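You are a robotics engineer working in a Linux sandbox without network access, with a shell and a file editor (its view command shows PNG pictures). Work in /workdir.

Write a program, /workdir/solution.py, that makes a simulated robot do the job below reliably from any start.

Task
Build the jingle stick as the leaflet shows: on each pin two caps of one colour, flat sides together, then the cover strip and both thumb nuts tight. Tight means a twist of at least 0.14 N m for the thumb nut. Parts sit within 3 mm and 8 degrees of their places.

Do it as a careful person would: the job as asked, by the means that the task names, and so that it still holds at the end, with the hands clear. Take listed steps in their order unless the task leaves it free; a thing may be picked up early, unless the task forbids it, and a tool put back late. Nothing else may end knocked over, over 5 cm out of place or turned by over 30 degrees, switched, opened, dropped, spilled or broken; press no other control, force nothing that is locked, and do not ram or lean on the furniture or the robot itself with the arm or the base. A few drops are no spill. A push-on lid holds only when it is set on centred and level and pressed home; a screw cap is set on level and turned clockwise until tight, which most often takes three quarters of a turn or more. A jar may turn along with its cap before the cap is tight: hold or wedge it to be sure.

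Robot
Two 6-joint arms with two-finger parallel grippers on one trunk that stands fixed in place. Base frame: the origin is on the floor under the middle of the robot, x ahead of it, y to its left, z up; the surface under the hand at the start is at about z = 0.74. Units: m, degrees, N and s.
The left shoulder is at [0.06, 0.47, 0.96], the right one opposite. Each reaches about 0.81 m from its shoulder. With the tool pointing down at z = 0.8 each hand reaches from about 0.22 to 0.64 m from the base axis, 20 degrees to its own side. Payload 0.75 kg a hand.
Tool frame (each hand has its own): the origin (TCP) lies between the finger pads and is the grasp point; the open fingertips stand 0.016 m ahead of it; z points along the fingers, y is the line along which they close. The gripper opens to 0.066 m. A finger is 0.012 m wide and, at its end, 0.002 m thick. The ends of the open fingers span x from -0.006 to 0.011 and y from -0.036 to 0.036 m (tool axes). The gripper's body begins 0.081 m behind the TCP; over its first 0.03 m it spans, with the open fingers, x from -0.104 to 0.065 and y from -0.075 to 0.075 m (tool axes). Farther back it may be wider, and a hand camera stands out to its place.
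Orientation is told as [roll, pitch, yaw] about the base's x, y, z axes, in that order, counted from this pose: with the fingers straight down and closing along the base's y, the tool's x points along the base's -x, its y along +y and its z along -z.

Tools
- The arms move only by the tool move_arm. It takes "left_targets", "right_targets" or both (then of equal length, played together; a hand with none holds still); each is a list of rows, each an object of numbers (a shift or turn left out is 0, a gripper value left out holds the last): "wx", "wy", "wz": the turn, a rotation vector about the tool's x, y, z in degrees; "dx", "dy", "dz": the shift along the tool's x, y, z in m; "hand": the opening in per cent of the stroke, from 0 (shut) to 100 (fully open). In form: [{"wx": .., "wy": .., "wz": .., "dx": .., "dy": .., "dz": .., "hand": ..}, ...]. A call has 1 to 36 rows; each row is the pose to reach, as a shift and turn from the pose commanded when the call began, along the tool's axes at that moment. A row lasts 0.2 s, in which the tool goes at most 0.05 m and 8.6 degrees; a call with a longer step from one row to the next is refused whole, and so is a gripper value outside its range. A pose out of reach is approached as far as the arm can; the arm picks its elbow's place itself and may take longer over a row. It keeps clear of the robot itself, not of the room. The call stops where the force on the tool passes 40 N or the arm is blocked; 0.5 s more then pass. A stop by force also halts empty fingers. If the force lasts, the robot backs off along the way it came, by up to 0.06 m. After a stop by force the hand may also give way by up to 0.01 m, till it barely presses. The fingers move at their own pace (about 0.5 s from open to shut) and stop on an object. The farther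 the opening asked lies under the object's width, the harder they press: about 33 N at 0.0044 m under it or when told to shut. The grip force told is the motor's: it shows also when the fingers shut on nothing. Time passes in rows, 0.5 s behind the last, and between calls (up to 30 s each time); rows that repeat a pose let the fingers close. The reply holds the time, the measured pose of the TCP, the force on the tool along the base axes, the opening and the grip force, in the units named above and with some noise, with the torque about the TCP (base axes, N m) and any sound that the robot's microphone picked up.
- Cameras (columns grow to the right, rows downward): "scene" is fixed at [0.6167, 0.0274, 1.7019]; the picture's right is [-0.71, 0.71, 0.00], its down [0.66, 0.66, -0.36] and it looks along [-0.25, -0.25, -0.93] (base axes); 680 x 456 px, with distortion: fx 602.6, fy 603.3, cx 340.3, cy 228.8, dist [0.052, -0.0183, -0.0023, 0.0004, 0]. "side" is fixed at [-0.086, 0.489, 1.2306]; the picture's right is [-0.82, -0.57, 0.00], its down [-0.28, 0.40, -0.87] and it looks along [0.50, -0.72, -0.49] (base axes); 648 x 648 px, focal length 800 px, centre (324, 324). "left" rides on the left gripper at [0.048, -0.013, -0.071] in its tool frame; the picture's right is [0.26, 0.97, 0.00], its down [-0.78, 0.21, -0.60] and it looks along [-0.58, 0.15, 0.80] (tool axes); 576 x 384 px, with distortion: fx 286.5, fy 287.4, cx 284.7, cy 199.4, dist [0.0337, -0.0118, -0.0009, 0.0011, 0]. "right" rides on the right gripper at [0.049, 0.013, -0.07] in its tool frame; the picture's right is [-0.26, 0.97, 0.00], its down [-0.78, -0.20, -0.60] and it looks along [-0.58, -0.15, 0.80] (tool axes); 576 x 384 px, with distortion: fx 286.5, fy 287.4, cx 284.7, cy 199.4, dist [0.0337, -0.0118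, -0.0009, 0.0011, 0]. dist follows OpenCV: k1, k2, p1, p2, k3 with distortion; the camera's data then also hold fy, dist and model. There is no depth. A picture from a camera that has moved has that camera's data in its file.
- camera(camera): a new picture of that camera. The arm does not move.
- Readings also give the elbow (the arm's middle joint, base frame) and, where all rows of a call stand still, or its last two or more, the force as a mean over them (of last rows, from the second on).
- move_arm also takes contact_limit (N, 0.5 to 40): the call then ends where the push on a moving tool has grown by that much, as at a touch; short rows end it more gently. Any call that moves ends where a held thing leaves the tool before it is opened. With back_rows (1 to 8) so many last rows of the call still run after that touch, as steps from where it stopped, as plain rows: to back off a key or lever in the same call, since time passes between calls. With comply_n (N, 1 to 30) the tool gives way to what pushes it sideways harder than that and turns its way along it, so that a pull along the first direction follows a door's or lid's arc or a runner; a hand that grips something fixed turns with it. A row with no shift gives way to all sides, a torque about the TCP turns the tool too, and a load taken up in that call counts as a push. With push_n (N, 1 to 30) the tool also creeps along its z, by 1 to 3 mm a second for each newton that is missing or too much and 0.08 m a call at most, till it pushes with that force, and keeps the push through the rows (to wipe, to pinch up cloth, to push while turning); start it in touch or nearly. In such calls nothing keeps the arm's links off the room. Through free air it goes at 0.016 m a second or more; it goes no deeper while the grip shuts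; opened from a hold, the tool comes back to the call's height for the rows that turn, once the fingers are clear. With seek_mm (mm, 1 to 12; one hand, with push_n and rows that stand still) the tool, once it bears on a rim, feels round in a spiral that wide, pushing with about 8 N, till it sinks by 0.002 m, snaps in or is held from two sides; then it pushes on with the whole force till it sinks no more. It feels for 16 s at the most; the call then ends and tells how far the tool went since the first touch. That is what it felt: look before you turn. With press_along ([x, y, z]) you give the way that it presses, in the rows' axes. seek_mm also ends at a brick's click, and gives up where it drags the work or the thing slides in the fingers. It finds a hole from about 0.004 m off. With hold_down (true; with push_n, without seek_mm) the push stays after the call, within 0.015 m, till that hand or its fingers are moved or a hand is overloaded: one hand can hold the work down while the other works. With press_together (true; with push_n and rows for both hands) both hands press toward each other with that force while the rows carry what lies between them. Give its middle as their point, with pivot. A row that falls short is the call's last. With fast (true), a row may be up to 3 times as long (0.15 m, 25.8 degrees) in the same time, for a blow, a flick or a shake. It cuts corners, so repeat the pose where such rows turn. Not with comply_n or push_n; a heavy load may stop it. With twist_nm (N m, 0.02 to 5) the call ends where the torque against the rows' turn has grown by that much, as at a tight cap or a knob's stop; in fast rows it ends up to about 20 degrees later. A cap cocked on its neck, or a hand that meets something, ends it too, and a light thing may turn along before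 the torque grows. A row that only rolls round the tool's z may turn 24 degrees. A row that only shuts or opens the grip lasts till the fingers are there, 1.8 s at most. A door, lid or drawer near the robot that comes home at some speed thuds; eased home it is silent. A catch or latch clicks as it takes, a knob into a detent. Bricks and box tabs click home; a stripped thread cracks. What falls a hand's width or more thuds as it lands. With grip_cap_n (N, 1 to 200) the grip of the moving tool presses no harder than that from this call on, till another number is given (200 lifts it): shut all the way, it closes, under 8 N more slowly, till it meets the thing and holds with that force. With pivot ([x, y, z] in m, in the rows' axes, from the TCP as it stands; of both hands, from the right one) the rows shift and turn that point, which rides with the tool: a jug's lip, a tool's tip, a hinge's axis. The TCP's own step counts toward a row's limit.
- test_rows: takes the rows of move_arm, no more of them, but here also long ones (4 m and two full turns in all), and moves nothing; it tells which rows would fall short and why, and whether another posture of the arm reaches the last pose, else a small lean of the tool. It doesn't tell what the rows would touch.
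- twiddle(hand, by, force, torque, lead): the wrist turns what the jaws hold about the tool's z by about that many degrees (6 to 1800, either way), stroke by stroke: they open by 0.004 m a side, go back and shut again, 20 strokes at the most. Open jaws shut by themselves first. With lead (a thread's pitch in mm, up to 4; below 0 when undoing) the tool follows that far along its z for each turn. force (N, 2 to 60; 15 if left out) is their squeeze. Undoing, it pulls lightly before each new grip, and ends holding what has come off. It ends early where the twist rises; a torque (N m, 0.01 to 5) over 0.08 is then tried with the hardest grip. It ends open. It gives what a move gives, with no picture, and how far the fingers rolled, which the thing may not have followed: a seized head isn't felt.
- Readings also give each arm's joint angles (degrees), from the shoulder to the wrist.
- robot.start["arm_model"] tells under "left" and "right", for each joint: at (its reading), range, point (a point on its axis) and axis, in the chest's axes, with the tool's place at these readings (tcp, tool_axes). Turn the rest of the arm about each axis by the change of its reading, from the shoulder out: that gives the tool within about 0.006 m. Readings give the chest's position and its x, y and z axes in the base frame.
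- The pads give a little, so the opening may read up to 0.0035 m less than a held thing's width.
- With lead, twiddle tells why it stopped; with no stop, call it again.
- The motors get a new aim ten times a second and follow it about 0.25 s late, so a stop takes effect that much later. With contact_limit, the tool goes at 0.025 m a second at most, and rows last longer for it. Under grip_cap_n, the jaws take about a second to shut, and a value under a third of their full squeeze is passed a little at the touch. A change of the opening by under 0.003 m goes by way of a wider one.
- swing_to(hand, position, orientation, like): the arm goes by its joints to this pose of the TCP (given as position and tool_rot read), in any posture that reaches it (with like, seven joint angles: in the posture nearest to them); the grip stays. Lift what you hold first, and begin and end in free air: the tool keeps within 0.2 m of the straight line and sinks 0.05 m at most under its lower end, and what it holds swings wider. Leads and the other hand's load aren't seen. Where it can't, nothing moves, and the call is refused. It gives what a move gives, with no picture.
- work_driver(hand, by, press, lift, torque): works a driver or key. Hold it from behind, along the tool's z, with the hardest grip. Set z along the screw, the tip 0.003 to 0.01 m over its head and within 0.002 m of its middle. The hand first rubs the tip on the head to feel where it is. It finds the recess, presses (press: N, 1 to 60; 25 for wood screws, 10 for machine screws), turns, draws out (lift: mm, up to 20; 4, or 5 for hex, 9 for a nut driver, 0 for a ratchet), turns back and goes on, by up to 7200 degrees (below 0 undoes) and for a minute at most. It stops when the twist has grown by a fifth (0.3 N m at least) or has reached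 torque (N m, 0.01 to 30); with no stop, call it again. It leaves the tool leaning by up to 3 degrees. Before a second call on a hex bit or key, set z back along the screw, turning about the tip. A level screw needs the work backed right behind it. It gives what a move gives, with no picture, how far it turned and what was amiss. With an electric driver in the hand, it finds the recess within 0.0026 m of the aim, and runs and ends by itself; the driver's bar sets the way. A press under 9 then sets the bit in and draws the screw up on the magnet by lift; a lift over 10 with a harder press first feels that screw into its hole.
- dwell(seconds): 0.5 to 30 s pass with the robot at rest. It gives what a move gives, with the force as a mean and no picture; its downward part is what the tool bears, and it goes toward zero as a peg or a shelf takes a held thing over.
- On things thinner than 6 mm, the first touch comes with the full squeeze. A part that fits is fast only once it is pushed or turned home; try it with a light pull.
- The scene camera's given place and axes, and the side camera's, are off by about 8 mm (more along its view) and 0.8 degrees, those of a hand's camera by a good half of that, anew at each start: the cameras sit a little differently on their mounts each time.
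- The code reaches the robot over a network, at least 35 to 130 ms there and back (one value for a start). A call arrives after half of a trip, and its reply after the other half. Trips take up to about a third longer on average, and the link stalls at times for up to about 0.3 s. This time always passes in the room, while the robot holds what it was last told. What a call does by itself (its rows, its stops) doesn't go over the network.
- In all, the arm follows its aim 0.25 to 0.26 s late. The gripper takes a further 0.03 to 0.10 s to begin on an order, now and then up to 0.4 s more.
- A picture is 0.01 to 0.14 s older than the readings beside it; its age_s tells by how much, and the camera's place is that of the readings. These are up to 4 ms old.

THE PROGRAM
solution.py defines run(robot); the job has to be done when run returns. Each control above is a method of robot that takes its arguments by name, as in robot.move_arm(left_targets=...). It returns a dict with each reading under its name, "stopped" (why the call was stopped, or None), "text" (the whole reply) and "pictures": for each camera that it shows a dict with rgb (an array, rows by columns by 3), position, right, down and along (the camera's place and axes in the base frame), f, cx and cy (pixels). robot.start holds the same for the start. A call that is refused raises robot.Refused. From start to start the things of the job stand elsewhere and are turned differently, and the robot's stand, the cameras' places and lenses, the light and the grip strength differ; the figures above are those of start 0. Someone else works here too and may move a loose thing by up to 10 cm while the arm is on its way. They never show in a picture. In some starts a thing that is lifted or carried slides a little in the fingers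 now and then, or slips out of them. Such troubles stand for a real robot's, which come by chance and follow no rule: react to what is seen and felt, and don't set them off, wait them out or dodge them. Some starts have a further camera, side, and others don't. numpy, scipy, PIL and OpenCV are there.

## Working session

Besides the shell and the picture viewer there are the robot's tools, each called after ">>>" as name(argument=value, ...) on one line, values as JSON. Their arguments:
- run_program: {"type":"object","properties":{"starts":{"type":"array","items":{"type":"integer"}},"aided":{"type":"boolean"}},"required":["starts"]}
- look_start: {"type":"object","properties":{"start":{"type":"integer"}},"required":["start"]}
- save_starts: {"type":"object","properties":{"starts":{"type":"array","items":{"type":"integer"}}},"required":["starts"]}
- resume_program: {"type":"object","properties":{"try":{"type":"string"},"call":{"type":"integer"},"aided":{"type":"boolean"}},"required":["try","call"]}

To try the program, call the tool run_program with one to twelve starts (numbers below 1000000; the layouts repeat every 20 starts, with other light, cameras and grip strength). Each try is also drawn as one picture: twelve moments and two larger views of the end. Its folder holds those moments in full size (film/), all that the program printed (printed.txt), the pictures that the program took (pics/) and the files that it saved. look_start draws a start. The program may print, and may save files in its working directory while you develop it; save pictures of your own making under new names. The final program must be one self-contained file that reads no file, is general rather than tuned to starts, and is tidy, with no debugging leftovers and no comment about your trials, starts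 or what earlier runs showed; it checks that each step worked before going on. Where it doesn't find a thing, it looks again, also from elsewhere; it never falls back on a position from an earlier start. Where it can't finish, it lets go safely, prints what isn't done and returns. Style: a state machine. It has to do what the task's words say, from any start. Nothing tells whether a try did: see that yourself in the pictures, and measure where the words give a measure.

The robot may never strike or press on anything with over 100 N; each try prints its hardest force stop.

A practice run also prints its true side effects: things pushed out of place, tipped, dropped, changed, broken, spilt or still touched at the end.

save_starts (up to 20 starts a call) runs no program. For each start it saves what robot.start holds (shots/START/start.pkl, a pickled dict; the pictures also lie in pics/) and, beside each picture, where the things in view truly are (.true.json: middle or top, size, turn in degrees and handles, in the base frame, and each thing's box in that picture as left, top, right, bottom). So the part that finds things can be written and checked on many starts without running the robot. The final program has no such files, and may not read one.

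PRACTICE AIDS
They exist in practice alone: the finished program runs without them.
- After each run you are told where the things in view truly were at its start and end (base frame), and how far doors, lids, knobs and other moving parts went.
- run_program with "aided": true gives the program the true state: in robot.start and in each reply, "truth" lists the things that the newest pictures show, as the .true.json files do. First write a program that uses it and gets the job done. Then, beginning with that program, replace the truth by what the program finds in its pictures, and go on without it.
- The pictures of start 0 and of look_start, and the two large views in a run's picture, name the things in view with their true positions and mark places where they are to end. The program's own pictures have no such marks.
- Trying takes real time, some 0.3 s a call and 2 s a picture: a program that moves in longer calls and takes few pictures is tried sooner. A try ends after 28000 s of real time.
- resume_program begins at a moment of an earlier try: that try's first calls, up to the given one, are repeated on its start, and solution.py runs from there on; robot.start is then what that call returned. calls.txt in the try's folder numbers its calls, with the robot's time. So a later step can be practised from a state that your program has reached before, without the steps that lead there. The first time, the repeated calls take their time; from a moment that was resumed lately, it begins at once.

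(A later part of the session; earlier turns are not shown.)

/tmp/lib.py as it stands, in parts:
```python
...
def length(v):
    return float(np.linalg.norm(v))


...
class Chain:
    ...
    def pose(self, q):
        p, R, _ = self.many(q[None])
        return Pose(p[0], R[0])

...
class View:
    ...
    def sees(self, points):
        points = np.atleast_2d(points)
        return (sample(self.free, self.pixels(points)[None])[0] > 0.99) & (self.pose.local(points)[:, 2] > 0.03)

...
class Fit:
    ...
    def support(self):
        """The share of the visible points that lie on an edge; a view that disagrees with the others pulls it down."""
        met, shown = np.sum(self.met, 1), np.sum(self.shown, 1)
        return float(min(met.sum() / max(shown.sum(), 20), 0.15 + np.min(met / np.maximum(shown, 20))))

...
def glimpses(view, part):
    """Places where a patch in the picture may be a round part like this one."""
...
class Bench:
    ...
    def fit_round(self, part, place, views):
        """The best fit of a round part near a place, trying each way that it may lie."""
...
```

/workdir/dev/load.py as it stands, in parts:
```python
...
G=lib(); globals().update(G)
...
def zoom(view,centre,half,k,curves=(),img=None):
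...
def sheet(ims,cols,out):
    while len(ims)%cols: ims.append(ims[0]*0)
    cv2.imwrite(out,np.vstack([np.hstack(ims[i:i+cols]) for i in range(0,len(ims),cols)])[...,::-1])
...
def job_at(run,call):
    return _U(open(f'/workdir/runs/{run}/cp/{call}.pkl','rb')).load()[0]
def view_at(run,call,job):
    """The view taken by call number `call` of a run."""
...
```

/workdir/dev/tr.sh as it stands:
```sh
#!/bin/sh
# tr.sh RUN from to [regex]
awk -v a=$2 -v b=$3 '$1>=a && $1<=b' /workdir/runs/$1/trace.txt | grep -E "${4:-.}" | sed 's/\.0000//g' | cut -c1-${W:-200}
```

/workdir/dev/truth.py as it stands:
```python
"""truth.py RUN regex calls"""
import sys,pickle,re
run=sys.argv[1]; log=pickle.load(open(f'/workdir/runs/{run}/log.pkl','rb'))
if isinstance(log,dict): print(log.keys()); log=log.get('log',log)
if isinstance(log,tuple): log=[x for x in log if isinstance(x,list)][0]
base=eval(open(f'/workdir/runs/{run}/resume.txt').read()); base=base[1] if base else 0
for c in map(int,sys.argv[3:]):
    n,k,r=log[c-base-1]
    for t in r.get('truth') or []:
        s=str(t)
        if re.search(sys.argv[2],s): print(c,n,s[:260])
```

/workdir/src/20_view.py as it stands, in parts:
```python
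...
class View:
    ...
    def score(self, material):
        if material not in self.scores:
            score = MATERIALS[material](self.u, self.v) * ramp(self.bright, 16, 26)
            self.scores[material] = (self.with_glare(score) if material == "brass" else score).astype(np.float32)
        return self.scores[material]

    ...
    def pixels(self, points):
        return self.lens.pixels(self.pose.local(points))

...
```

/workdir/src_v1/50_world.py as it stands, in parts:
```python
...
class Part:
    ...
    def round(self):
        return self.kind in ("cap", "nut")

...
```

View /workdir/v/a.png

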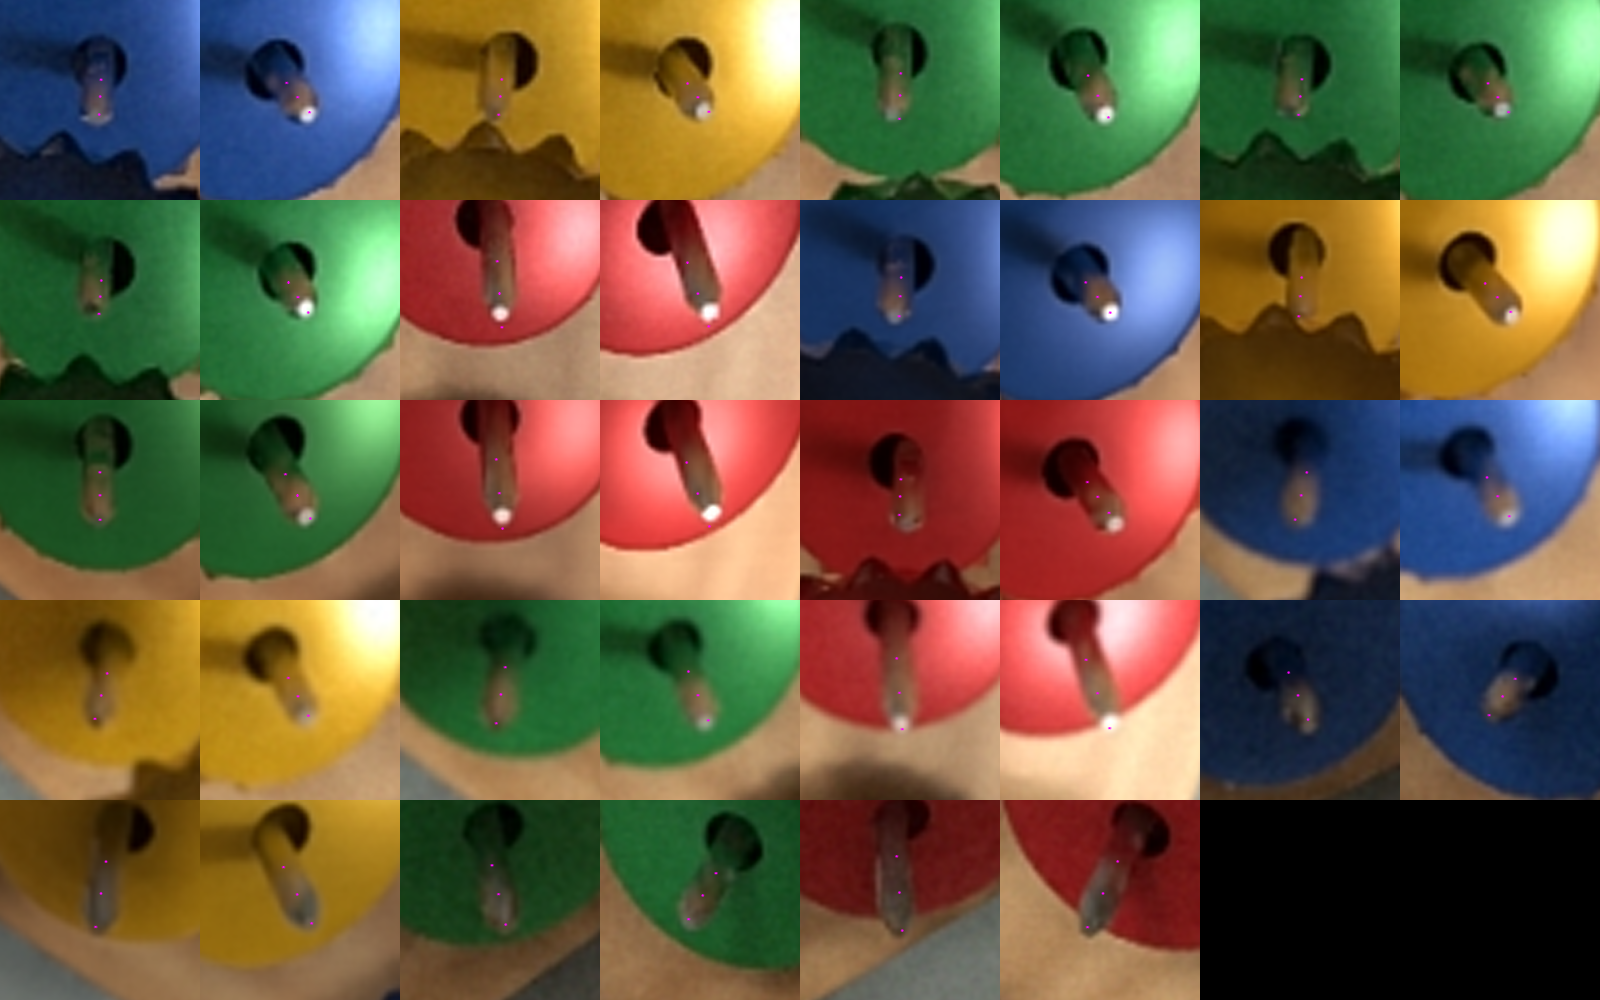

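```bash
cd /workdir; grep -nE "PIN_TOP|CAP_HOLE" src/10_base.py; dev/tr.sh 032_start31 722 760 "==|measure|found|seated|SETB|holder"; echo; dev/tr.sh 032_start30 50 100 "==|measure|found|seated|SETB|grip "; echo; dev/tr.sh 032_start30 280 720 "==|measure|found|seated|SETB|thread|down" | cut -c1-170 | grep -v "== choose\|== fetch"
```

```text
723 == check_nut nut the thumb nut at the head
732 measure paddle [0.2602 -0.1363 0.7496] moved [0.70 -0.09 -0.74] -0.2215 lean 0.3051 [61 0 0 0 0 0 0 28 12 0 0 0 42 0] [74 0 0 0 0 0 0 29 12 0 0 0 42 0] [0.03 0.06]
732 measure nut [0.2582 -0.0286 0.7909] moved [0.15 -0.44 -5.25] 0 lean 2.30 [42 16] [42 16] [0.06 0.07]
732 == choose nut the thumb nut at the head
732 == hold_paddle nut the thumb nut at the handle
734 measure paddle [0.2594 -0.1371 0.7485] moved [-0.80 -0.81 -1.04] -0.1125 lean 0.2325 [118 16 0 0 0 0 0 75 12 12 11 1 42 42] [122 23 0 0 0 0 0 80 12 12 12 12 42 42] [0.04 0.40]
734 SETBACK the paddle is not where it was
734 == recover nut the thumb nut at the handle
734 == choose nut the thumb nut at the handle
734 == search paddle None
737 found paddle [0.2611 -0.1361 0.7496] [-0.00 -0.00 1] -88.9 0.95
737 == choose paddle None
737 == hold_paddle nut the thumb nut at the handle
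740 measure paddle [0.2594 -0.1371 0.7486] moved [-1.66 -1.00 -1.04] 0.0647 lean 0.2313 [122 16 0 0 0 0 0 79 12 12 12 0 42 41] [125 23 0 0 0 0 0 84 12 12 12 12 42 42] [0.04 0.23]
740 SETBACK the paddle is not where it was
740 == recover nut the thumb nut at the handle
740 == choose nut the thumb nut at the handle
740 == search paddle None
743 found paddle [0.2610 -0.1365 0.7497] [-0.00 -0.00 1] -88.9 0.94
743 == choose paddle None
743 == hold_paddle nut the thumb nut at the handle
746 measure paddle [0.2596 -0.1372 0.7487] moved [-1.46 -0.70 -0.99] 0.0422 lean 0.1816 [121 16 0 0 0 0 0 77 12 12 12 1 42 41] [124 23 0 0 0 0 0 82 12 12 12 12 42 42] [0.04 0.27]
746 SETBACK the paddle is not where it was
746 == recover nut the thumb nut at the handle
746 == choose nut the thumb nut at the handle
746 == search paddle None
749 found paddle [0.2611 -0.1361 0.7496] [0.00 0.00 1] -88.9 0.95
749 == choose paddle None
749 == hold_paddle nut the thumb nut at the handle
752 measure paddle [0.2597 -0.1370 0.7485] moved [-1.41 -0.88 -1.14] 0.0645 lean 0.2484 [119 16 0 0 0 0 0 74 12 12 12 3 42 42] [123 23 0 0 0 0 0 80 12 12 12 12 42 42] [0.04 0.40]
759 holder 0.0415 30.4

51 found paddle [0.4275 -0.1465 0.7495] [-0.00 0.00 1.00] -91.4 0.96
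51 found blue cap [0.3471 0.0402 0.7599] [-0.00 0.00 1] 0 1
51 found blue cap [0.4092 -0.4746 0.7614] [-0.00 0.00 -1] -180 0.8167
51 found yellow cap [0.4237 0.1086 0.7602] [0.00 0.00 1] -0 1
51 found yellow cap [0.3375 -0.3493 0.7603] [-0.00 -0.00 -1] 180 1
51 found green cap [0.3487 0.1101 0.7597] [-0.00 -0.00 -1] -180 0.99
51 found green cap [0.3360 -0.4141 0.7609] [0.00 -0.00 1] 0 1
51 found red cap [0.4221 0.0385 0.7596] [-0.00 0.00 -1] 180 1.00
51 found red cap [0.3343 -0.4786 0.7613] [-0.00 0.00 1] -0 1
51 found strip [0.3372 -0.1444 0.7565] [-0.00 0.00 1.00] -91.4 0.97
51 found nut [0.5237 -0.2358 0.7534] [0.00 -0.00 1] 0 1
51 == choose None None
51 == search nut None
54 found nut [0.4270 -0.1258 0.7647] [0.2043 0.5404 0.8162] -12.7 0.6667
54 == choose nut None
54 == pick nut None
54 grip right 69.3 0 4.90 [0.2861 0.0052 0.7538]
58 measure nut [0.4283 -0.1242 0.7610] moved [1.37 1.68 -3.73] 0 lean 47.9 [14 0] [42 0] [0.35 0.27]
58 SETBACK the nut is not where it was
58 == recover nut None
60 == choose nut None
60 == search nut None
62 found nut [0.4351 -0.1198 0.7366] [0.00 0.00 1] -0 0.8103
62 == choose nut None
62 == pick paddle None
62 grip right 88.6 0 0.3244 [0.2624 -0.1342 0.7490]
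66 measure paddle [0.4276 -0.1465 0.7499] moved [0.10 -0.04 0.49] -0.1428 lean 0.1410 [102 0 0 20 14 17 19] [115 0 0 20 15 20 20] [0.03 0.06]
69 measure paddle [0.4274 -0.1467 0.7499] moved [-0.15 -0.20 -0.03] 0.0669 lean 0.0328 [110 0 0 19 13 18 20] [112 0 0 20 13 20 20] [0.02 0.04]
75 == set_down paddle None
83 == search paddle None
85 found paddle [0.2675 -0.1319 0.7540] [0.00 0.00 1] -92.3 0.8143
85 == choose paddle None
85 == fetch nut the lower blue cap
85 == pick blue cap the lower blue cap
86 grip left -60.0 8 1.10 None
90 measure blue cap [0.3472 0.0405 0.7597] moved [0.05 0.29 -0.20] 0 lean 0.7367 [52 20] [54 20] [0.04 0.05]
93 measure blue cap [0.3472 0.0405 0.7596] moved [0.03 0.05 -0.07] 0 lean 0.2819 [65 20] [65 20] [0.04 0.05]
99 == place blue cap the lower blue cap

281 measure red cap [0.3345 -0.4790 0.7592] moved [0.20 -0.38 -2.04] 0 lean 0.4003 [65 20] [65 20] [0.05 0.04]
284 measure red cap [0.3345 -0.4790 0.7590] moved [-0.01 -0.02 -0.28] 0 lean 0.4423 [65 20] [65 20] [0.05 0.03]
290 == place red cap the lower red cap
294 measure paddle [0.2642 -0.1327 0.7549] moved [-0.95 0.33 3.39] 0.0236 lean 0.5948 [21 0 0 0 0 0 19 0 0 0 20] [36 0 0 0 0 0 20 0 0 0 21] [0.05 0.08]
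301 thread True [-0.93 1.16 -5.99] [-0.50 -1.40 5.70]
303 SETBACK the red cap can't be brought to its place as it is held
303 == recover red cap the lower red cap
306 STOPPED move_arm stopped in row 8 (right hand): the held thing left the tool; the commanded pose is now the measured one
306 SETBACK stopped in row 8 (right hand): the held thing left the tool; the commanded pose is now the measured one
306 == recover red cap the lower red cap
309 == search paddle None
311 found paddle [0.2657 -0.1351 0.7507] [0.00 0.00 1] -93.3 0.95
311 == search red cap None
313 found red cap [0.5538 -0.1555 0.7542] [-0.00 -0.00 1] 0 0.8471
313 == pick red cap the lower red cap
317 measure red cap [0.5498 -0.1557 0.7610] moved [-3.99 -0.18 6.77] 0 lean 6.28 [14 0] [50 20] [0.35 0.21]
317 SETBACK the red cap is not where it was
317 == recover red cap the lower red cap
319 == search red cap None
321 found red cap [0.5683 -0.1490 0.7462] [0.00 0.00 1] -0 1
321 == pick red cap the lower red cap
325 measure red cap [0.5698 -0.1483 0.7435] moved [1.49 0.69 -2.70] 0 lean 1.10 [65 20] [65 20] [0.72 0.14]
328 measure red cap [0.5699 -0.1483 0.7434] moved [0.08 -0.01 -0.11] 0 lean 1.21 [65 20] [65 20] [0.27 0.06]
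334 == set_down red cap the lower red cap
340 == search red cap the lower red cap
342 found red cap [0.4814 -0.1811 0.7503] [0.00 -0.00 1] 0 1
342 == pick red cap the lower red cap
346 measure red cap [0.4808 -0.1814 0.7522] moved [-0.52 -0.32 1.94] 0 lean 0.5168 [65 20] [65 20] [0.05 0.04]
349 measure red cap [0.4808 -0.1815 0.7521] moved [-0.01 -0.05 -0.20] 0 lean 0.7036 [65 20] [65 20] [0.05 0.03]
354 == place red cap the lower red cap
358 measure paddle [0.2636 -0.1343 0.7555] moved [-2.09 0.83 4.78] 0.1097 lean 0.4553 [29 0 0 0 0 0 18 0 0 0 17] [34 0 0 0 0 0 20 0 0 0 19] [0.05 0.08]
366 thread False [-0.90 1.00 -3.14] [0.20 -1 14.2]
372 measure paddle [0.2635 -0.1341 0.7584] moved [-0.17 0.19 2.88] 0.4170 lean 1.77 [31 0 0 0 0 0 19 33 36 44 5] [75 0 0 0 0 0 20 36 38 52 12] [0.03 0.10]
377 thread True [1.34 -1.36 -6.48] [-0.90 0.30 -1.70]
379 down miss [-0.74 -1.02 0.55] [-0.80 -0.80 -1.30]
381 == check_seat red cap the lower red cap
384 measure paddle [0.2632 -0.1337 0.7576] moved [-0.29 0.37 -0.77] -0.0970 lean 1.74 [88 18 8 0 0 0 0 0 0 18 52] [94 19 8 0 0 0 0 0 0 20 53] [0.03 0.10]
384 measure red cap [0.2597 -0.2016 0.7710] moved [-0.23 -1.48 -0.59] 0 lean 2.47 [65 14] [65 20] [0.07 0.08]
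384 seated [1.50 -0.16 -0.54] 0
384 == pick paddle None
388 measure paddle [0.2633 -0.1341 0.7579] moved [0.08 -0.41 0.27] 0.0791 lean 1.84 [96 0 0 0 0 0 0 37 39 65 40 58] [111 0 0 0 0 0 0 37 40 65 43 60] [0.03 0.09]
391 measure paddle [0.2632 -0.1341 0.7576] moved [-0.08 0.07 -0.23] -0.0025 lean 1.97 [108 0 0 0 0 0 0 37 37 65 65 63] [114 0 0 0 0 0 0 37 40 65 65 63] [0.02 0.08]
399 == set_down paddle None
407 == search paddle None
409 found paddle [0.2664 -0.1304 0.7514] [0.00 0.00 1.00] -92.8 0.94
409 == pick yellow cap the upper yellow cap
413 measure yellow cap [0.3374 -0.3491 0.7591] moved [-0.14 0.22 -1.20] 0 lean 1.78 [63 20] [63 20] [0.06 0.05]
416 measure yellow cap [0.3374 -0.3492 0.7592] moved [0.04 -0.09 0.12] 0 lean 1.72 [63 20] [63 20] [0.06 0.04]
421 == place yellow cap the upper yellow cap
425 measure paddle [0.2643 -0.1318 0.7588] moved [-2.04 -1.36 7.48] 0.2123 lean 0.7221 [23 0 0 0 0 0 0 14 6 60 25 0] [38 0 0 0 0 0 0 18 7 65 25 0] [0.04 0.19]
430 thread True [2.41 -0.94 -5.89] [-0.40 1.50 -0.80]
432 down miss [-0.29 -1.33 -0.74] [-0.60 0.80 -0.50]
434 == check_seat yellow cap the upper yellow cap
437 measure paddle [0.2645 -0.1316 0.7578] moved [0.17 0.20 -1.00] 0.0857 lean 1.44 [124 9 3 0 0 0 0 21 19 5 62 65] [132 10 3 0 0 0 0 22 34 5 65 65] [0.04 0.11]
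437 measure yellow cap [0.2648 -0.1128 0.7805] moved [-0.62 -2.61 0.17] 0 lean 1.59 [36 0] [36 0] [0.18 0.16]
437 seated [2.63 -0.51 0.23] 0
437 == pick paddle None
441 measure paddle [0.2646 -0.1321 0.7582] moved [0.13 -0.55 0.39] 0.1734 lean 1.81 [101 0 0 0 0 0 0 29 38 34 43 59 39] [115 0 0 0 0 0 0 29 40 34 46 60 39] [0.03 0.10]
444 measure paddle [0.2646 -0.1321 0.7580] moved [-0.01 0.03 -0.25] -0.0241 lean 1.95 [109 0 0 0 0 0 0 28 35 30 65 54 39] [112 0 0 0 0 0 0 29 41 32 65 58 39] [0.02 0.09]
453 == set_down paddle None
461 == search paddle None
463 found paddle [0.2669 -0.1310 0.7507] [0.00 0.00 1.00] -92.2 0.91
463 == pick green cap the upper green cap
468 measure green cap [0.3491 0.1104 0.7595] moved [0.43 0.38 -0.21] 0 lean 1.38 [63 20] [63 20] [0.06 0.05]
471 measure green cap [0.3491 0.1105 0.7593] moved [0.01 0.05 -0.16] 0 lean 1.06 [63 20] [63 20] [0.05 0.05]
476 == set_down green cap the upper green cap
483 == search green cap the upper green cap
485 found green cap [0.2869 0.0459 0.7511] [0.00 -0.00 -1] -180 1
485 == pick green cap the upper green cap
490 measure green cap [0.2868 0.0454 0.7508] moved [-0.07 -0.47 -0.28] 0 lean 3.05 [63 20] [63 20] [0.05 0.08]
493 measure green cap [0.2868 0.0454 0.7508] moved [0.00 0.03 0.02] 0 lean 2.32 [63 20] [65 20] [0.04 0.07]
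498 == place green cap the upper green cap
502 measure paddle [0.2651 -0.1321 0.7575] moved [-1.75 -1.17 6.76] 0.1859 lean 0.5299 [37 0 0 0 0 0 0 0 0 27 62 6 13] [44 0 0 0 0 0 0 0 0 28 65 9 14] [0.04 0.19]
507 thread True [1.52 -0.58 -4.71] [-1.70 -0.50 -0.80]
509 down miss [0.14 0.37 -0.40] [-1.20 0.60 -0.80]
511 == check_seat green cap the upper green cap
514 measure paddle [0.2654 -0.1310 0.7566] moved [0.32 1.18 -0.83] 0.0304 lean 1.22 [102 35 5 0 0 0 0 21 37 20 0 65 32] [112 35 5 0 0 0 0 29 37 20 0 65 34] [0.05 0.13]
514 measure green cap [0.2646 -0.1546 0.7787] moved [-0.05 -1.15 0.55] 0 lean 0.8545 [35 0] [35 0] [0.17 0.15]
514 seated [1.14 -0.01 0.57] 0
514 == pick paddle None
518 measure paddle [0.2649 -0.1315 0.7583] moved [-0.51 -0.53 1.68] 0.2274 lean 1.83 [99 0 0 0 0 0 0 29 39 34 20 59 38 23] [111 0 0 0 0 0 0 29 40 34 20 60 39 24] [0.03 0.
521 measure paddle [0.2649 -0.1315 0.7582] moved [0.02 -0.01 -0.07] -0.0344 lean 1.95 [110 0 0 0 0 0 0 27 37 30 26 63 39 37] [113 0 0 0 0 0 0 29 41 32 26 63 39 37] [0.02 
526 == set_down paddle None
534 == search paddle None
536 found paddle [0.2663 -0.1315 0.7510] [0.00 0.00 1.00] -92.1 0.92
536 == pick red cap the upper red cap
540 measure red cap [0.4222 0.0389 0.7602] moved [0.13 0.36 0.66] 0 lean 0.4035 [52 20] [55 20] [0.06 0.06]
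543 measure red cap [0.4222 0.0388 0.7601] moved [0.01 -0.07 -0.15] 0 lean 1.84 [64 20] [64 20] [0.06 0.06]
548 == place red cap the upper red cap
552 measure paddle [0.2648 -0.1329 0.7592] moved [-1.49 -1.42 8.20] 0.6018 lean 1.54 [22 0 0 0 0 0 0 18 36 0 21 63 21 7] [66 0 0 0 0 0 0 18 38 0 25 65 23 7] [0.04 0.26]
558 thread True [2.11 0.10 -7.83] [2.10 1.10 -3]
560 down miss [0.84 -1.71 -0.32] [-1 -0.80 -3.60]
562 == check_seat red cap the upper red cap
565 measure paddle [0.2648 -0.1336 0.7574] moved [-0.01 -0.68 -1.78] -0.0030 lean 1.63 [83 21 8 0 0 0 0 10 0 18 25 13 6 23] [87 22 8 0 0 0 0 13 1 18 25 13 6 23] [0.03 0.1
565 measure red cap [0.2635 -0.2022 0.7774] moved [0.42 -1.98 -0.12] 0 lean 2.80 [36 0] [36 0] [0.14 0.17]
565 seated [1.97 0.48 -0.06] 0
565 == pick paddle None
569 measure paddle [0.2647 -0.1338 0.7578] moved [-0.11 -0.20 0.36] 0.0523 lean 1.80 [93 0 0 0 0 0 0 26 39 34 21 24 39 24 25] [114 0 0 0 0 0 0 29 40 34 21 24 39 25 26] [0
572 measure paddle [0.2646 -0.1337 0.7575] moved [-0.05 0.09 -0.24] -0.0106 lean 1.91 [107 0 0 0 0 0 0 29 37 30 26 0 39 38 36] [111 0 0 0 0 0 0 29 40 32 26 0 39 38 37] [0
581 == set_down paddle None
589 == search paddle None
591 found paddle [0.2670 -0.1309 0.7510] [0.00 0.00 1.00] -91.8 0.95
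591 == pick strip the cover strip
595 measure strip [0.3377 -0.1443 0.7570] moved [0.47 0.09 0.55] -0.0596 lean 0.1606 [37 12 0 1 0 11 12] [51 12 0 6 0 12 12] [0.03 0.06]
598 measure strip [0.3377 -0.1443 0.7570] moved [-0.02 -0.04 -0.07] 0.0212 lean 0.1769 [56 12 0 12 12 11 0] [63 12 0 12 12 12 0] [0.02 0.05]
603 == place strip the cover strip
607 measure paddle [0.2642 -0.1321 0.7530] moved [-2.80 -1.19 2.04] 1.03 lean 0.1204 [25 0 2 0 0 0 0 0 0 0 0 29 0 0 19] [40 0 3 0 0 0 0 0 0 0 0 29 0 0 20] [0.16 0.11]
619 thread False [-2.14 0.76 -2.20] [-0.10 -0.20 12]
625 measure paddle [0.2618 -0.1337 0.7540] moved [-2.36 -1.67 0.92] 0.8554 lean 0.1060 [31 0 2 0 0 0 0 0 0 0 0 30 0 0 19] [41 0 3 0 0 0 0 0 0 0 0 30 0 0 20] [0.15 0.10]
635 thread False [-1.81 1.29 -3.04] [-1.70 -2.80 11.1]
641 measure paddle [0.2588 -0.1351 0.7519] moved [-2.97 -1.36 -2.08] -0.0419 lean 0.0649 [16 0 0 0 0 0 0 0 0 0 0 29 0 0 20] [41 0 0 0 0 0 0 0 0 0 2 29 0 0 27] [0.19 0.13]
648 thread False [-7.09 1.41 -2.27] [-1.60 -0.60 19.4]
654 measure paddle [0.2582 -0.1327 0.7520] moved [-0.59 2.35 0.08] 4.64 lean 0.0045 [7 0 0 0 0 0 0 0 0 4 3 0 7 7 0] [32 0 0 0 0 0 0 0 0 27 24 0 18 37 0] [0.12 0.97]
654 SETBACK the paddle is not where it was
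654 == recover strip the cover strip
659 found paddle [0.2563 -0.1459 0.7497] [0.00 -0.00 1.00] -90.5 0.7862
659 == place strip the cover strip
664 measure paddle [0.2545 -0.1439 0.7507] moved [-1.79 1.99 0.99] 0.2273 lean 0.0310 [11 0 0 0 0 0 0 0 0 5 0 0 9 16 0] [32 0 0 0 0 0 0 0 0 31 23 0 23 36 0] [0.26 0.67]
664 SETBACK the paddle is not where it was
664 == recover strip the cover strip
669 found paddle [0.2566 -0.1456 0.7496] [-0.00 -0.00 1] -90.5 0.7640
669 == set_down strip the cover strip
678 == search strip the cover strip
680 found strip [0.4758 -0.4180 0.7490] [0.00 -0.00 1] 102.5 0.98
680 == pick strip the cover strip
684 measure strip [0.4758 -0.4182 0.7482] moved [-0.03 -0.21 -0.76] 0.1621 lean 0.3777 [51 12 0 5 0 12 12] [52 12 0 6 0 12 12] [0.03 0.06]
687 measure strip [0.4756 -0.4182 0.7483] moved [-0.17 0.03 0.06] -0.0672 lean 0.3078 [60 12 0 12 12 11 0] [63 12 0 12 12 12 0] [0.02 0.05]
694 == place strip the cover strip
698 measure paddle [0.2547 -0.1406 0.7513] moved [-1.90 5.04 1.64] 0.3169 lean 0.0172 [12 0 6 0 0 0 0 0 0 0 0 8 0 0 2] [38 0 8 0 0 0 0 0 0 0 0 29 0 0 18] [0.38 0.23]
698 SETBACK the paddle is not where it was
698 == recover strip the cover strip
703 found paddle [0.2560 -0.1454 0.7496] [0.00 -0.00 1] -90.5 0.7728
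703 == place strip the cover strip
708 measure paddle [0.2549 -0.1407 0.7519] moved [-1.10 4.67 2.28] 0.3411 lean 0.0156 [16 0 5 0 0 0 0 0 0 0 0 6 0 0 3] [41 0 7 0 0 0 0 0 0 0 0 29 0 0 20] [0.38 0.22]
708 SETBACK the paddle is not where it was
708 == finish strip the cover strip
```

```bash
cd /workdir; python dev/truth.py 032_start30 'nut' $(grep camera runs/032_start30/calls.txt | awk '$1<=62{print $1}') | cut -c1-150 | awk '!s[$7 $8 $9]++ || /0\.268/' | head -30; cat > dev/t8.py <<'EOF'
import sys,os,re; sys.path.insert(0,'/workdir/dev')
from load import *
run=sys.argv[1]; P=np.array(eval(sys.argv[2])); c0=int(sys.argv[3])
G['note']=lambda *a:None
job=job_at(run,c0); b=job.bench
cams=[int(l.split()[0]) for l in open(f'/workdir/runs/{run}/calls.txt').read().splitlines() if l.endswith('camera')]
ims=[]; part=[p for p in b.loose if p.kind=='nut'][1]
for c in cams:
    if c>int(sys.argv[4]): break
    v=view_at(run,c,job)
    if v.sees(P[None])[0]:
        g=[np.round(x,3) for x in glimpses(v,part) if length((x-P)[:2])<0.02]
        f=b.fit_round(part,P,[v])
        print(c,v.arm.side,round(length(v.pose.p-P),2),g,np.round(f.pose.p,4),round(f.support(),2),f.met,f.shown)
        ims.append(zoom(v,P,0.04,260))
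sheet(ims,6,'/workdir/v/a.png')
EOF
python dev/t8.py 032_start30 "[0.268,-0.136,0.754]" 51 62
```

```text
3 camera {'name': 'thumb nut', 'centre': [0.267, -0.137, 0.754], 'size': [0.021, 0.02, 0.01], 'yaw': 77.0, 'tilt': 0, 'foot_top_z': [0.749, 0.758]}
3 camera {'name': 'thumb nut', 'centre': [0.521, -0.237, 0.754], 'size': [0.021, 0.02, 0.01], 'yaw': -106.0, 'tilt': 0, 'foot_top_z': [0.749, 0.758]}
18 right 0.37 [array([ 0.27, -0.14,  0.76])] [ 0.27 -0.14  0.75] 1.0 [array([42., 16.])] [array([42., 16.])]
20 right 0.32 [] [ 0.27 -0.14  0.75] 0.28 [array([ 0., 16.])] [array([42., 16.])]
28 right 0.2 [] [ 0.27 -0.14  0.75] 1.0 [array([26., 16.])] [array([26., 16.])]
34 right 0.27 [array([ 0.27, -0.14,  0.76])] [ 0.27 -0.14  0.75] 0.96 [array([31., 16.])] [array([33., 16.])]
36 right 0.18 [] [ 0.27 -0.14  0.75] 1.0 [array([27., 16.])] [array([27., 16.])]
47 left 0.34 [array([ 0.27, -0.13,  0.76])] [ 0.27 -0.14  0.75] 1.0 [array([42., 16.])] [array([42., 16.])]
49 left 0.29 [array([ 0.27, -0.14,  0.76])] [ 0.27 -0.14  0.75] 1.0 [array([42., 16.])] [array([42., 16.])]
```

View /workdir/v/a.png

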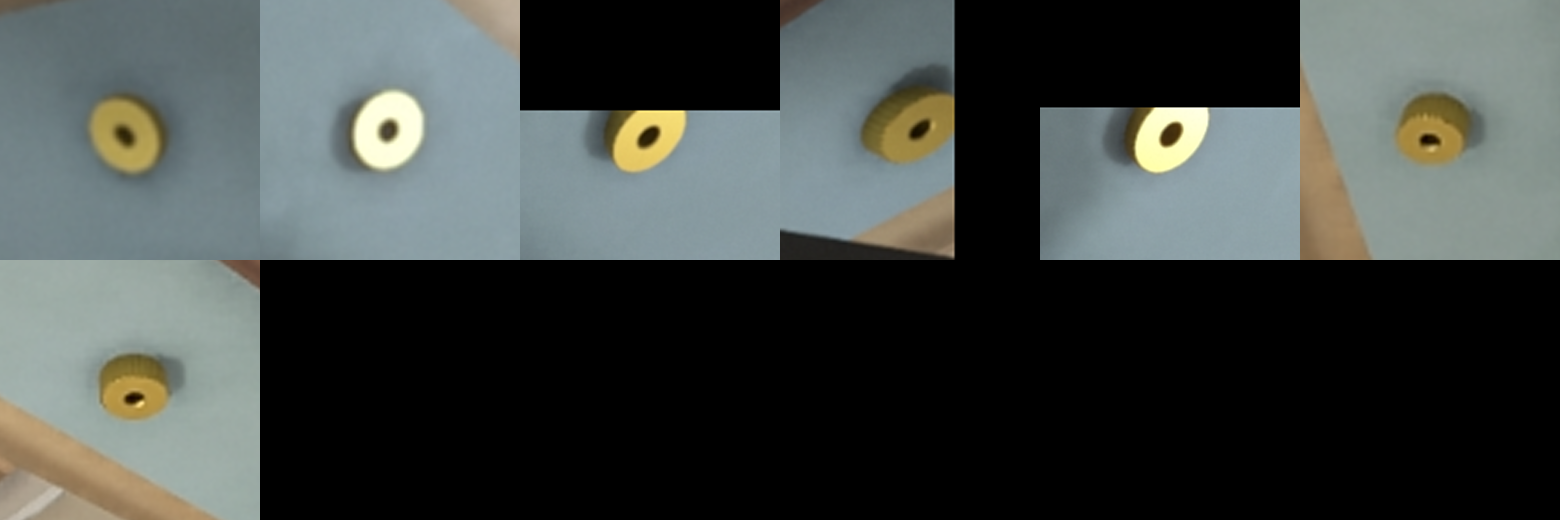

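```bash
cd /workdir; sed -n 1,125p src/20_view.py; grep -n "PIN_TOP" src/10_base.py src/*.py | head -3; dev/tr.sh 032_start23 60 80 "measure|in hand|costs|width|SETB|grasp"
```

```text
# ----------------------------------------------------------------------------------------------------------------------
# The things of the job (sizes in m, twist in N m; heights of parts from their own underside)
# ----------------------------------------------------------------------------------------------------------------------

TABLE_Z = 0.74
MAT_Z = TABLE_Z + 0.009
BOARD_HALF = np.array([0.15, 0.36])
PEDESTAL = 0.008
PLATFORM_X, PLATFORM_TOP = 0.185, 0.83

COLOURS = ("blue", "yellow", "green", "red")
PIN_X = dict(zip(COLOURS, (-0.066, -0.022, 0.022, 0.066)))
STUD_X = (-0.108, 0.108)
PADDLE_TOP, POST_TOP, PIN_TOP, STUD_TOP = 0.013, 0.0305, 0.035, 0.045
HEAD_HALF, HEAD_END, NECK, HANDLE_END = 0.0206, -0.1255, 0.1283, 0.240
DOT_RADIUS, HEAD_CORNER, NECK_CORNER = 0.0077, 0.009, 0.005

CAP_HEIGHT, CAP_RIM, CAP_FLAT, CAP_HOLE = 0.006, 0.016, 0.013, 0.003
STRIP_HALF, STRIP_HEIGHT, STUD_HOLE, PIN_HOLE = np.array([0.1238, 0.0109]), 0.0065, 0.0029, 0.0022
NUT_RADIUS, NUT_HEIGHT, NUT_HOLE = 0.010, 0.0095, 0.0028
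NUT_HOME, NUT_TRAVEL, PITCH, TIGHT = 0.0428, 0.004, 0.0007, 0.14

STROKE = 0.066


# ----------------------------------------------------------------------------------------------------------------------
# Pictures
# ----------------------------------------------------------------------------------------------------------------------

def ramp(value, low, high):
    return np.clip((value - low) / (high - low), 0, 1)


# How much a pixel looks like a material, from its log colour ratios u (red to green) and v (blue to green) beside the mat's.
MATERIALS = {
    "red": lambda u, v: ramp(u + 1.2 * np.minimum(v, 0), 0.15, 0.5),
    "green": lambda u, v: ramp(-u, 0.05, 0.35) * ramp(-v + 0.1 * u, 0.0, 0.12),
    "blue": lambda u, v: ramp(v, 0.08, 0.3) * ramp(-u, -0.1, 0.05),
    "yellow": lambda u, v: ramp(-v - 1.1 * u, 0.1, 0.45) * ramp(u, -0.1, 0.0),
    "brass": lambda u, v: ramp(-v - 1.1 * u, 0.08, 0.3) * ramp(u, -0.1, 0.0),
    "wood": lambda u, v: ramp(u - v, 0.2, 0.42) * ramp(-v - 1.1 * u, 0.3, 0.15) * ramp(u + v, 0.45, 0.3),
    "mat": lambda u, v: ramp(np.hypot(u, v), 0.11, 0.05),
}


def mat_colour(rgb):
    """The colour cast of the grey mat: the commonest near-neutral colour of middling brightness."""
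    logs = np.log(cv2.GaussianBlur(rgb.astype(np.float32), (0, 0), 2.0)[::3, ::3].reshape(-1, 3) + 8)
    u, v, level = logs[:, 0] - logs[:, 1], logs[:, 2] - logs[:, 1], logs.mean(1)
    neutral = (np.abs(u + 0.04) < 0.2) & (np.abs(v + 0.06) < 0.25) & (level > np.log(60))
    if neutral.sum() < 50:
        return np.ones(3)
    counts, us, vs = np.histogram2d(u[neutral], v[neutral], 50, [[-0.3, 0.2], [-0.35, 0.25]])
    counts = ndimage.gaussian_filter(counts, 1.2)
    peaks = (counts == ndimage.maximum_filter(counts, 7)) & (counts > 0.12 * counts.max())
    i, j = np.argwhere(peaks)[0]
    near = neutral & (np.abs(u - us[i]) < 0.035) & (np.abs(v - vs[j]) < 0.045)
    return np.exp([np.median(u[near]), 0.0, np.median(v[near])])


def finger_edges(width):
    """Points on the straight edges of both fingers, the edges' directions and a point inside each, in tool axes."""
    points, along, inside = [], [], []
    for s in (1, -1):
        y = width / 2 / MM
        for d in np.linspace(3, 26, 8):
            points.append([8.07 + 0.21 * d, s * (y + 2.27 + 0.42 * d), 16 - d])
            along.append([0.21, s * 0.42, -1])
            inside.append([4 + 0.21 * d, s * y, 16 - d])
        for x in np.linspace(0.5, 5.5, 5):
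            points.append([x, s * y, 16])
            along.append([1, 0, 0])
            inside.append([x, s * (y + 3), 12])
        for d in np.linspace(3, 55, 10):
            points.append([-1.71 - 0.36 * d, s * (y + 0.1 * d), 16 - d])
            along.append([-0.36, s * 0.1, -1])
            inside.append([0.3 - 0.36 * d, s * (y + 4 + 0.1 * d), 16 - d])
    return np.array(points) * MM, unit(along), np.array(inside) * MM


def finger_outlines(width):
    """For each finger, a polygon in tool axes that covers it as its own hand's camera sees it."""
    shape = np.array([[-30, 8, -62], [-16, 4, -24], [-1.7, 0, 16], [8.1, 0, 16], [8.1, 2.3, 16], [17.5, 21, -29],
                      [22, 33, -34], [22, 60, -36], [-10, 60, -62]]) * MM
    return [(shape + [0, width / 2, 0]) * [1, s, 1] for s in (1, -1)]


class View:
    """A picture with its colours beside the mat's, and the place it was taken from."""

    def __init__(self, picture, cast, arm=None):
        self.lens = Lens(picture)
        self.pose = camera_pose(picture)
        self.rgb = (cv2.GaussianBlur(picture["rgb"].astype(np.float32), (0, 0), 0.7) + 8) / cast.astype(np.float32)
        logs = np.log(self.rgb)
        self.u, self.v = logs[..., 0] - logs[..., 1], logs[..., 2] - logs[..., 1]
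        self.bright = self.rgb.mean(-1)
        self.level = np.log(self.bright)
        self.scores = {}
        self.glare = ramp(self.rgb[..., 1] - 8, 232, 248)
        self.free = np.ones(self.u.shape, np.float32)
        self.arm = arm
        if arm:
            self.q = arm.chain.joints(self.pose @ arm.nominal_mount.inverse(), arm.q)[0]
            self.width = arm.width
            self.refresh()

    def refresh(self):
        """Takes over the arm's newest calibration."""
        self.tool = self.arm.true_pose(self.q)
        self.pose = self.tool @ self.arm.mount
        self.free[:] = 1
        for outline in finger_outlines(self.width):
            dense = np.concatenate([np.linspace(a, b, 6) for a, b in zip(outline, np.roll(outline, -1, 0))])
            polygon = np.round(self.pixels(self.tool.at(dense))).astype(np.int32)
            cv2.fillPoly(self.free, [polygon], 0)
        self.free[[0, 1, -2, -1]] = 0
        self.free[:, [0, 1, -2, -1]] = 0

    def hide(self, points):
        """Leaves out of later measurements what lies behind a thing."""
        hull = cv2.convexHull(np.round(self.pixels(points)).astype(np.int32))
        cv2.fillPoly(self.free, [hull], 0)

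    def score(self, material):
src/20_view.py:14:PADDLE_TOP, POST_TOP, PIN_TOP, STUD_TOP = 0.013, 0.0305, 0.035, 0.045
src/50_world.py:74:            posts += [(x, 0.0012, PIN_TOP) for x in PIN_X.values()]
src/50_world.py:101:        return Seat(f"the {'lower' if lower else 'upper'} {colour} cap", "cap", PIN_X[colour], z, PIN_TOP - sheet, colour, lower)
62 measure blue cap [0.3115 0.2067 0.7602] moved [0.02 0.05 -0.29] 0 lean 0.8783 [65 20] [65 20] [0.05 0.04]
64 grasp miss [0.01 -0.19 -0.11] [0.50 -0.40 -0.50]
65 width 0.0304 30.1
67 costs 85.4 90.4
67 in hand [2.81 0.11 9.54] slid [-0.25 0.11 -0.05] [1.33 -0.42 0.00] [49 20] [53 20] 0.0304 29.9
69 costs 74.5 74.2
69 in hand [2.87 0.10 9.53] slid [0.06 -0.01 -0.01] [0.04 -0.35 -0.00] [51 20] [54 20] 0.0304 29.5
71 costs 79.2 76.7
71 in hand [2.90 0.10 9.48] slid [0.04 -0.00 -0.05] [-0.11 0.52 0.00] [52 20] [54 20] 0.0304 29.7
71 measure paddle [0.3880 0.0179 0.7492] moved [-0.09 -0.29 0.28] -0.2363 lean 0.1240 [44 0 0 18 15 0 0] [50 0 0 20 19 0 0] [0.04 0.03]
73 costs 442.5 442.5
73 in hand [4.21 -0.10 9.47] slid [1.31 -0.20 -0.01] [-0.40 0.47 0.00] [7 1] [38 9] 0.0043 30.9
73 SETBACK the blue cap is not in the hand as it was
```

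```bash
cd /workdir; sed -n 125,155p src/20_view.py; sed -n '/^def strength/,/^$/p;/^def on_work_surface/,/^$/p' src/*.py; cat > /tmp/g.py <<'EOF'
import sys; sys.path.insert(0,'/workdir/dev')
from load import *
job=job_at('032_start30',51); v=view_at('032_start30',20,job); P=np.array([0.2675,-0.137,0.758])
c=v.pixels(P).astype(int); np.set_printoptions(precision=2,suppress=True,linewidth=220)
print(job.arms[1].cast)
for name,im in (('R',v.raw[...,0]),('G',v.raw[...,1]),('B',v.raw[...,2]),('u',v.u),('v',v.v),('brass',v.score('brass')),('glare',v.glare)): print(name,im[c[1]+5,c[0]-14:c[0]+14])
EOF
python /tmp/g.py
```

```text
    def score(self, material):
        if material not in self.scores:
            score = MATERIALS[material](self.u, self.v) * ramp(self.bright, 16, 26)
            self.scores[material] = (self.with_glare(score) if material == "brass" else score).astype(np.float32)
        return self.scores[material]

    def with_glare(self, score):
        """The score of a shiny material, with the highlights that lie on its patches."""
        patches = ndimage.label(np.maximum(score, self.glare) > 0.3)[0]
        share = np.bincount(patches.ravel(), score.ravel() > 0.5) / np.maximum(np.bincount(patches.ravel()), 1)
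        return np.maximum(score, self.glare * (share > 0.2)[patches])

    def pixels(self, points):
        return self.lens.pixels(self.pose.local(points))

    def on_level(self, uv, z):
        rays = self.lens.rays(uv) @ self.pose.R.T
        return self.pose.p + rays * ((z - self.pose.p[2]) / np.minimum(rays[..., 2:], -1e-3))

    def scale(self, point):
        """Pixels per metre at a point."""
        return self.lens.f[0] / max(self.pose.local(point)[2], 0.01)

    def sees(self, points):
        points = np.atleast_2d(points)
        return (sample(self.free, self.pixels(points)[None])[0] > 0.99) & (self.pose.local(points)[:, 2] > 0.03)

    def normals(self, points, along, inside):
        """Where outline points fall in the picture, and the outline's outward direction there."""
        uv = self.pixels(points)
        tangent = unit(self.pixels(points + 1e-4 * along) - uv)
def strength(view, colour):
    """How strongly coloured the pixels are; it dips where a cap has its hole."""
    return {"red": view.u, "green": -view.u, "blue": view.v - view.u, "yellow": view.u - view.v}[colour]

def on_work_surface(view, outline):
    """Whether a patch lies amid mat or wood, unlike the prints on the leaflet."""
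    ground = np.maximum(view.score("mat") * (view.u < 0.045), view.score("wood"))
    return all(view.around(outline, ground, gap).mean() > 0.4 for gap in (4.0, 8.0))

[0.89 1.   1.03]
R [ 89  93 162 246 255 255 255 255 255 255 248 204 161 149 181 223 255 255 255 255 255 255 255 240 176 138 134 135]
G [ 91  90 161 247 255 255 255 255 255 255 248 203 158 145 178 222 255 255 255 255 255 255 255 244 184 149 148 151]
B [ 81  68 126 207 223 222 223 222 220 219 205 162 121 109 137 176 214 219 221 225 226 224 224 212 163 141 150 156]
u [0.1  0.13 0.12 0.12 0.12 0.12 0.12 0.12 0.12 0.12 0.12 0.12 0.13 0.14 0.13 0.13 0.12 0.12 0.12 0.12 0.12 0.12 0.11 0.1  0.08 0.05 0.03 0.01]
v [-0.14 -0.24 -0.24 -0.2  -0.17 -0.16 -0.16 -0.16 -0.17 -0.18 -0.2  -0.23 -0.26 -0.27 -0.26 -0.24 -0.2  -0.18 -0.16 -0.15 -0.15 -0.15 -0.15 -0.15 -0.13 -0.08 -0.02  0.  ]
brass [0.   0.09 0.1  0.   0.   0.   0.   0.   0.   0.   0.   0.08 0.15 0.17 0.16 0.09 0.   0.   0.   0.   0.   0.   0.   0.   0.   0.   0.   0.  ]
glare [0.   0.   0.   0.   1.   1.   1.   1.   1.   1.   0.2  0.   0.   0.   0.   0.   0.59 1.   1.   1.   1.   1.   1.   0.   0.   0.   0.   0.  ]
```

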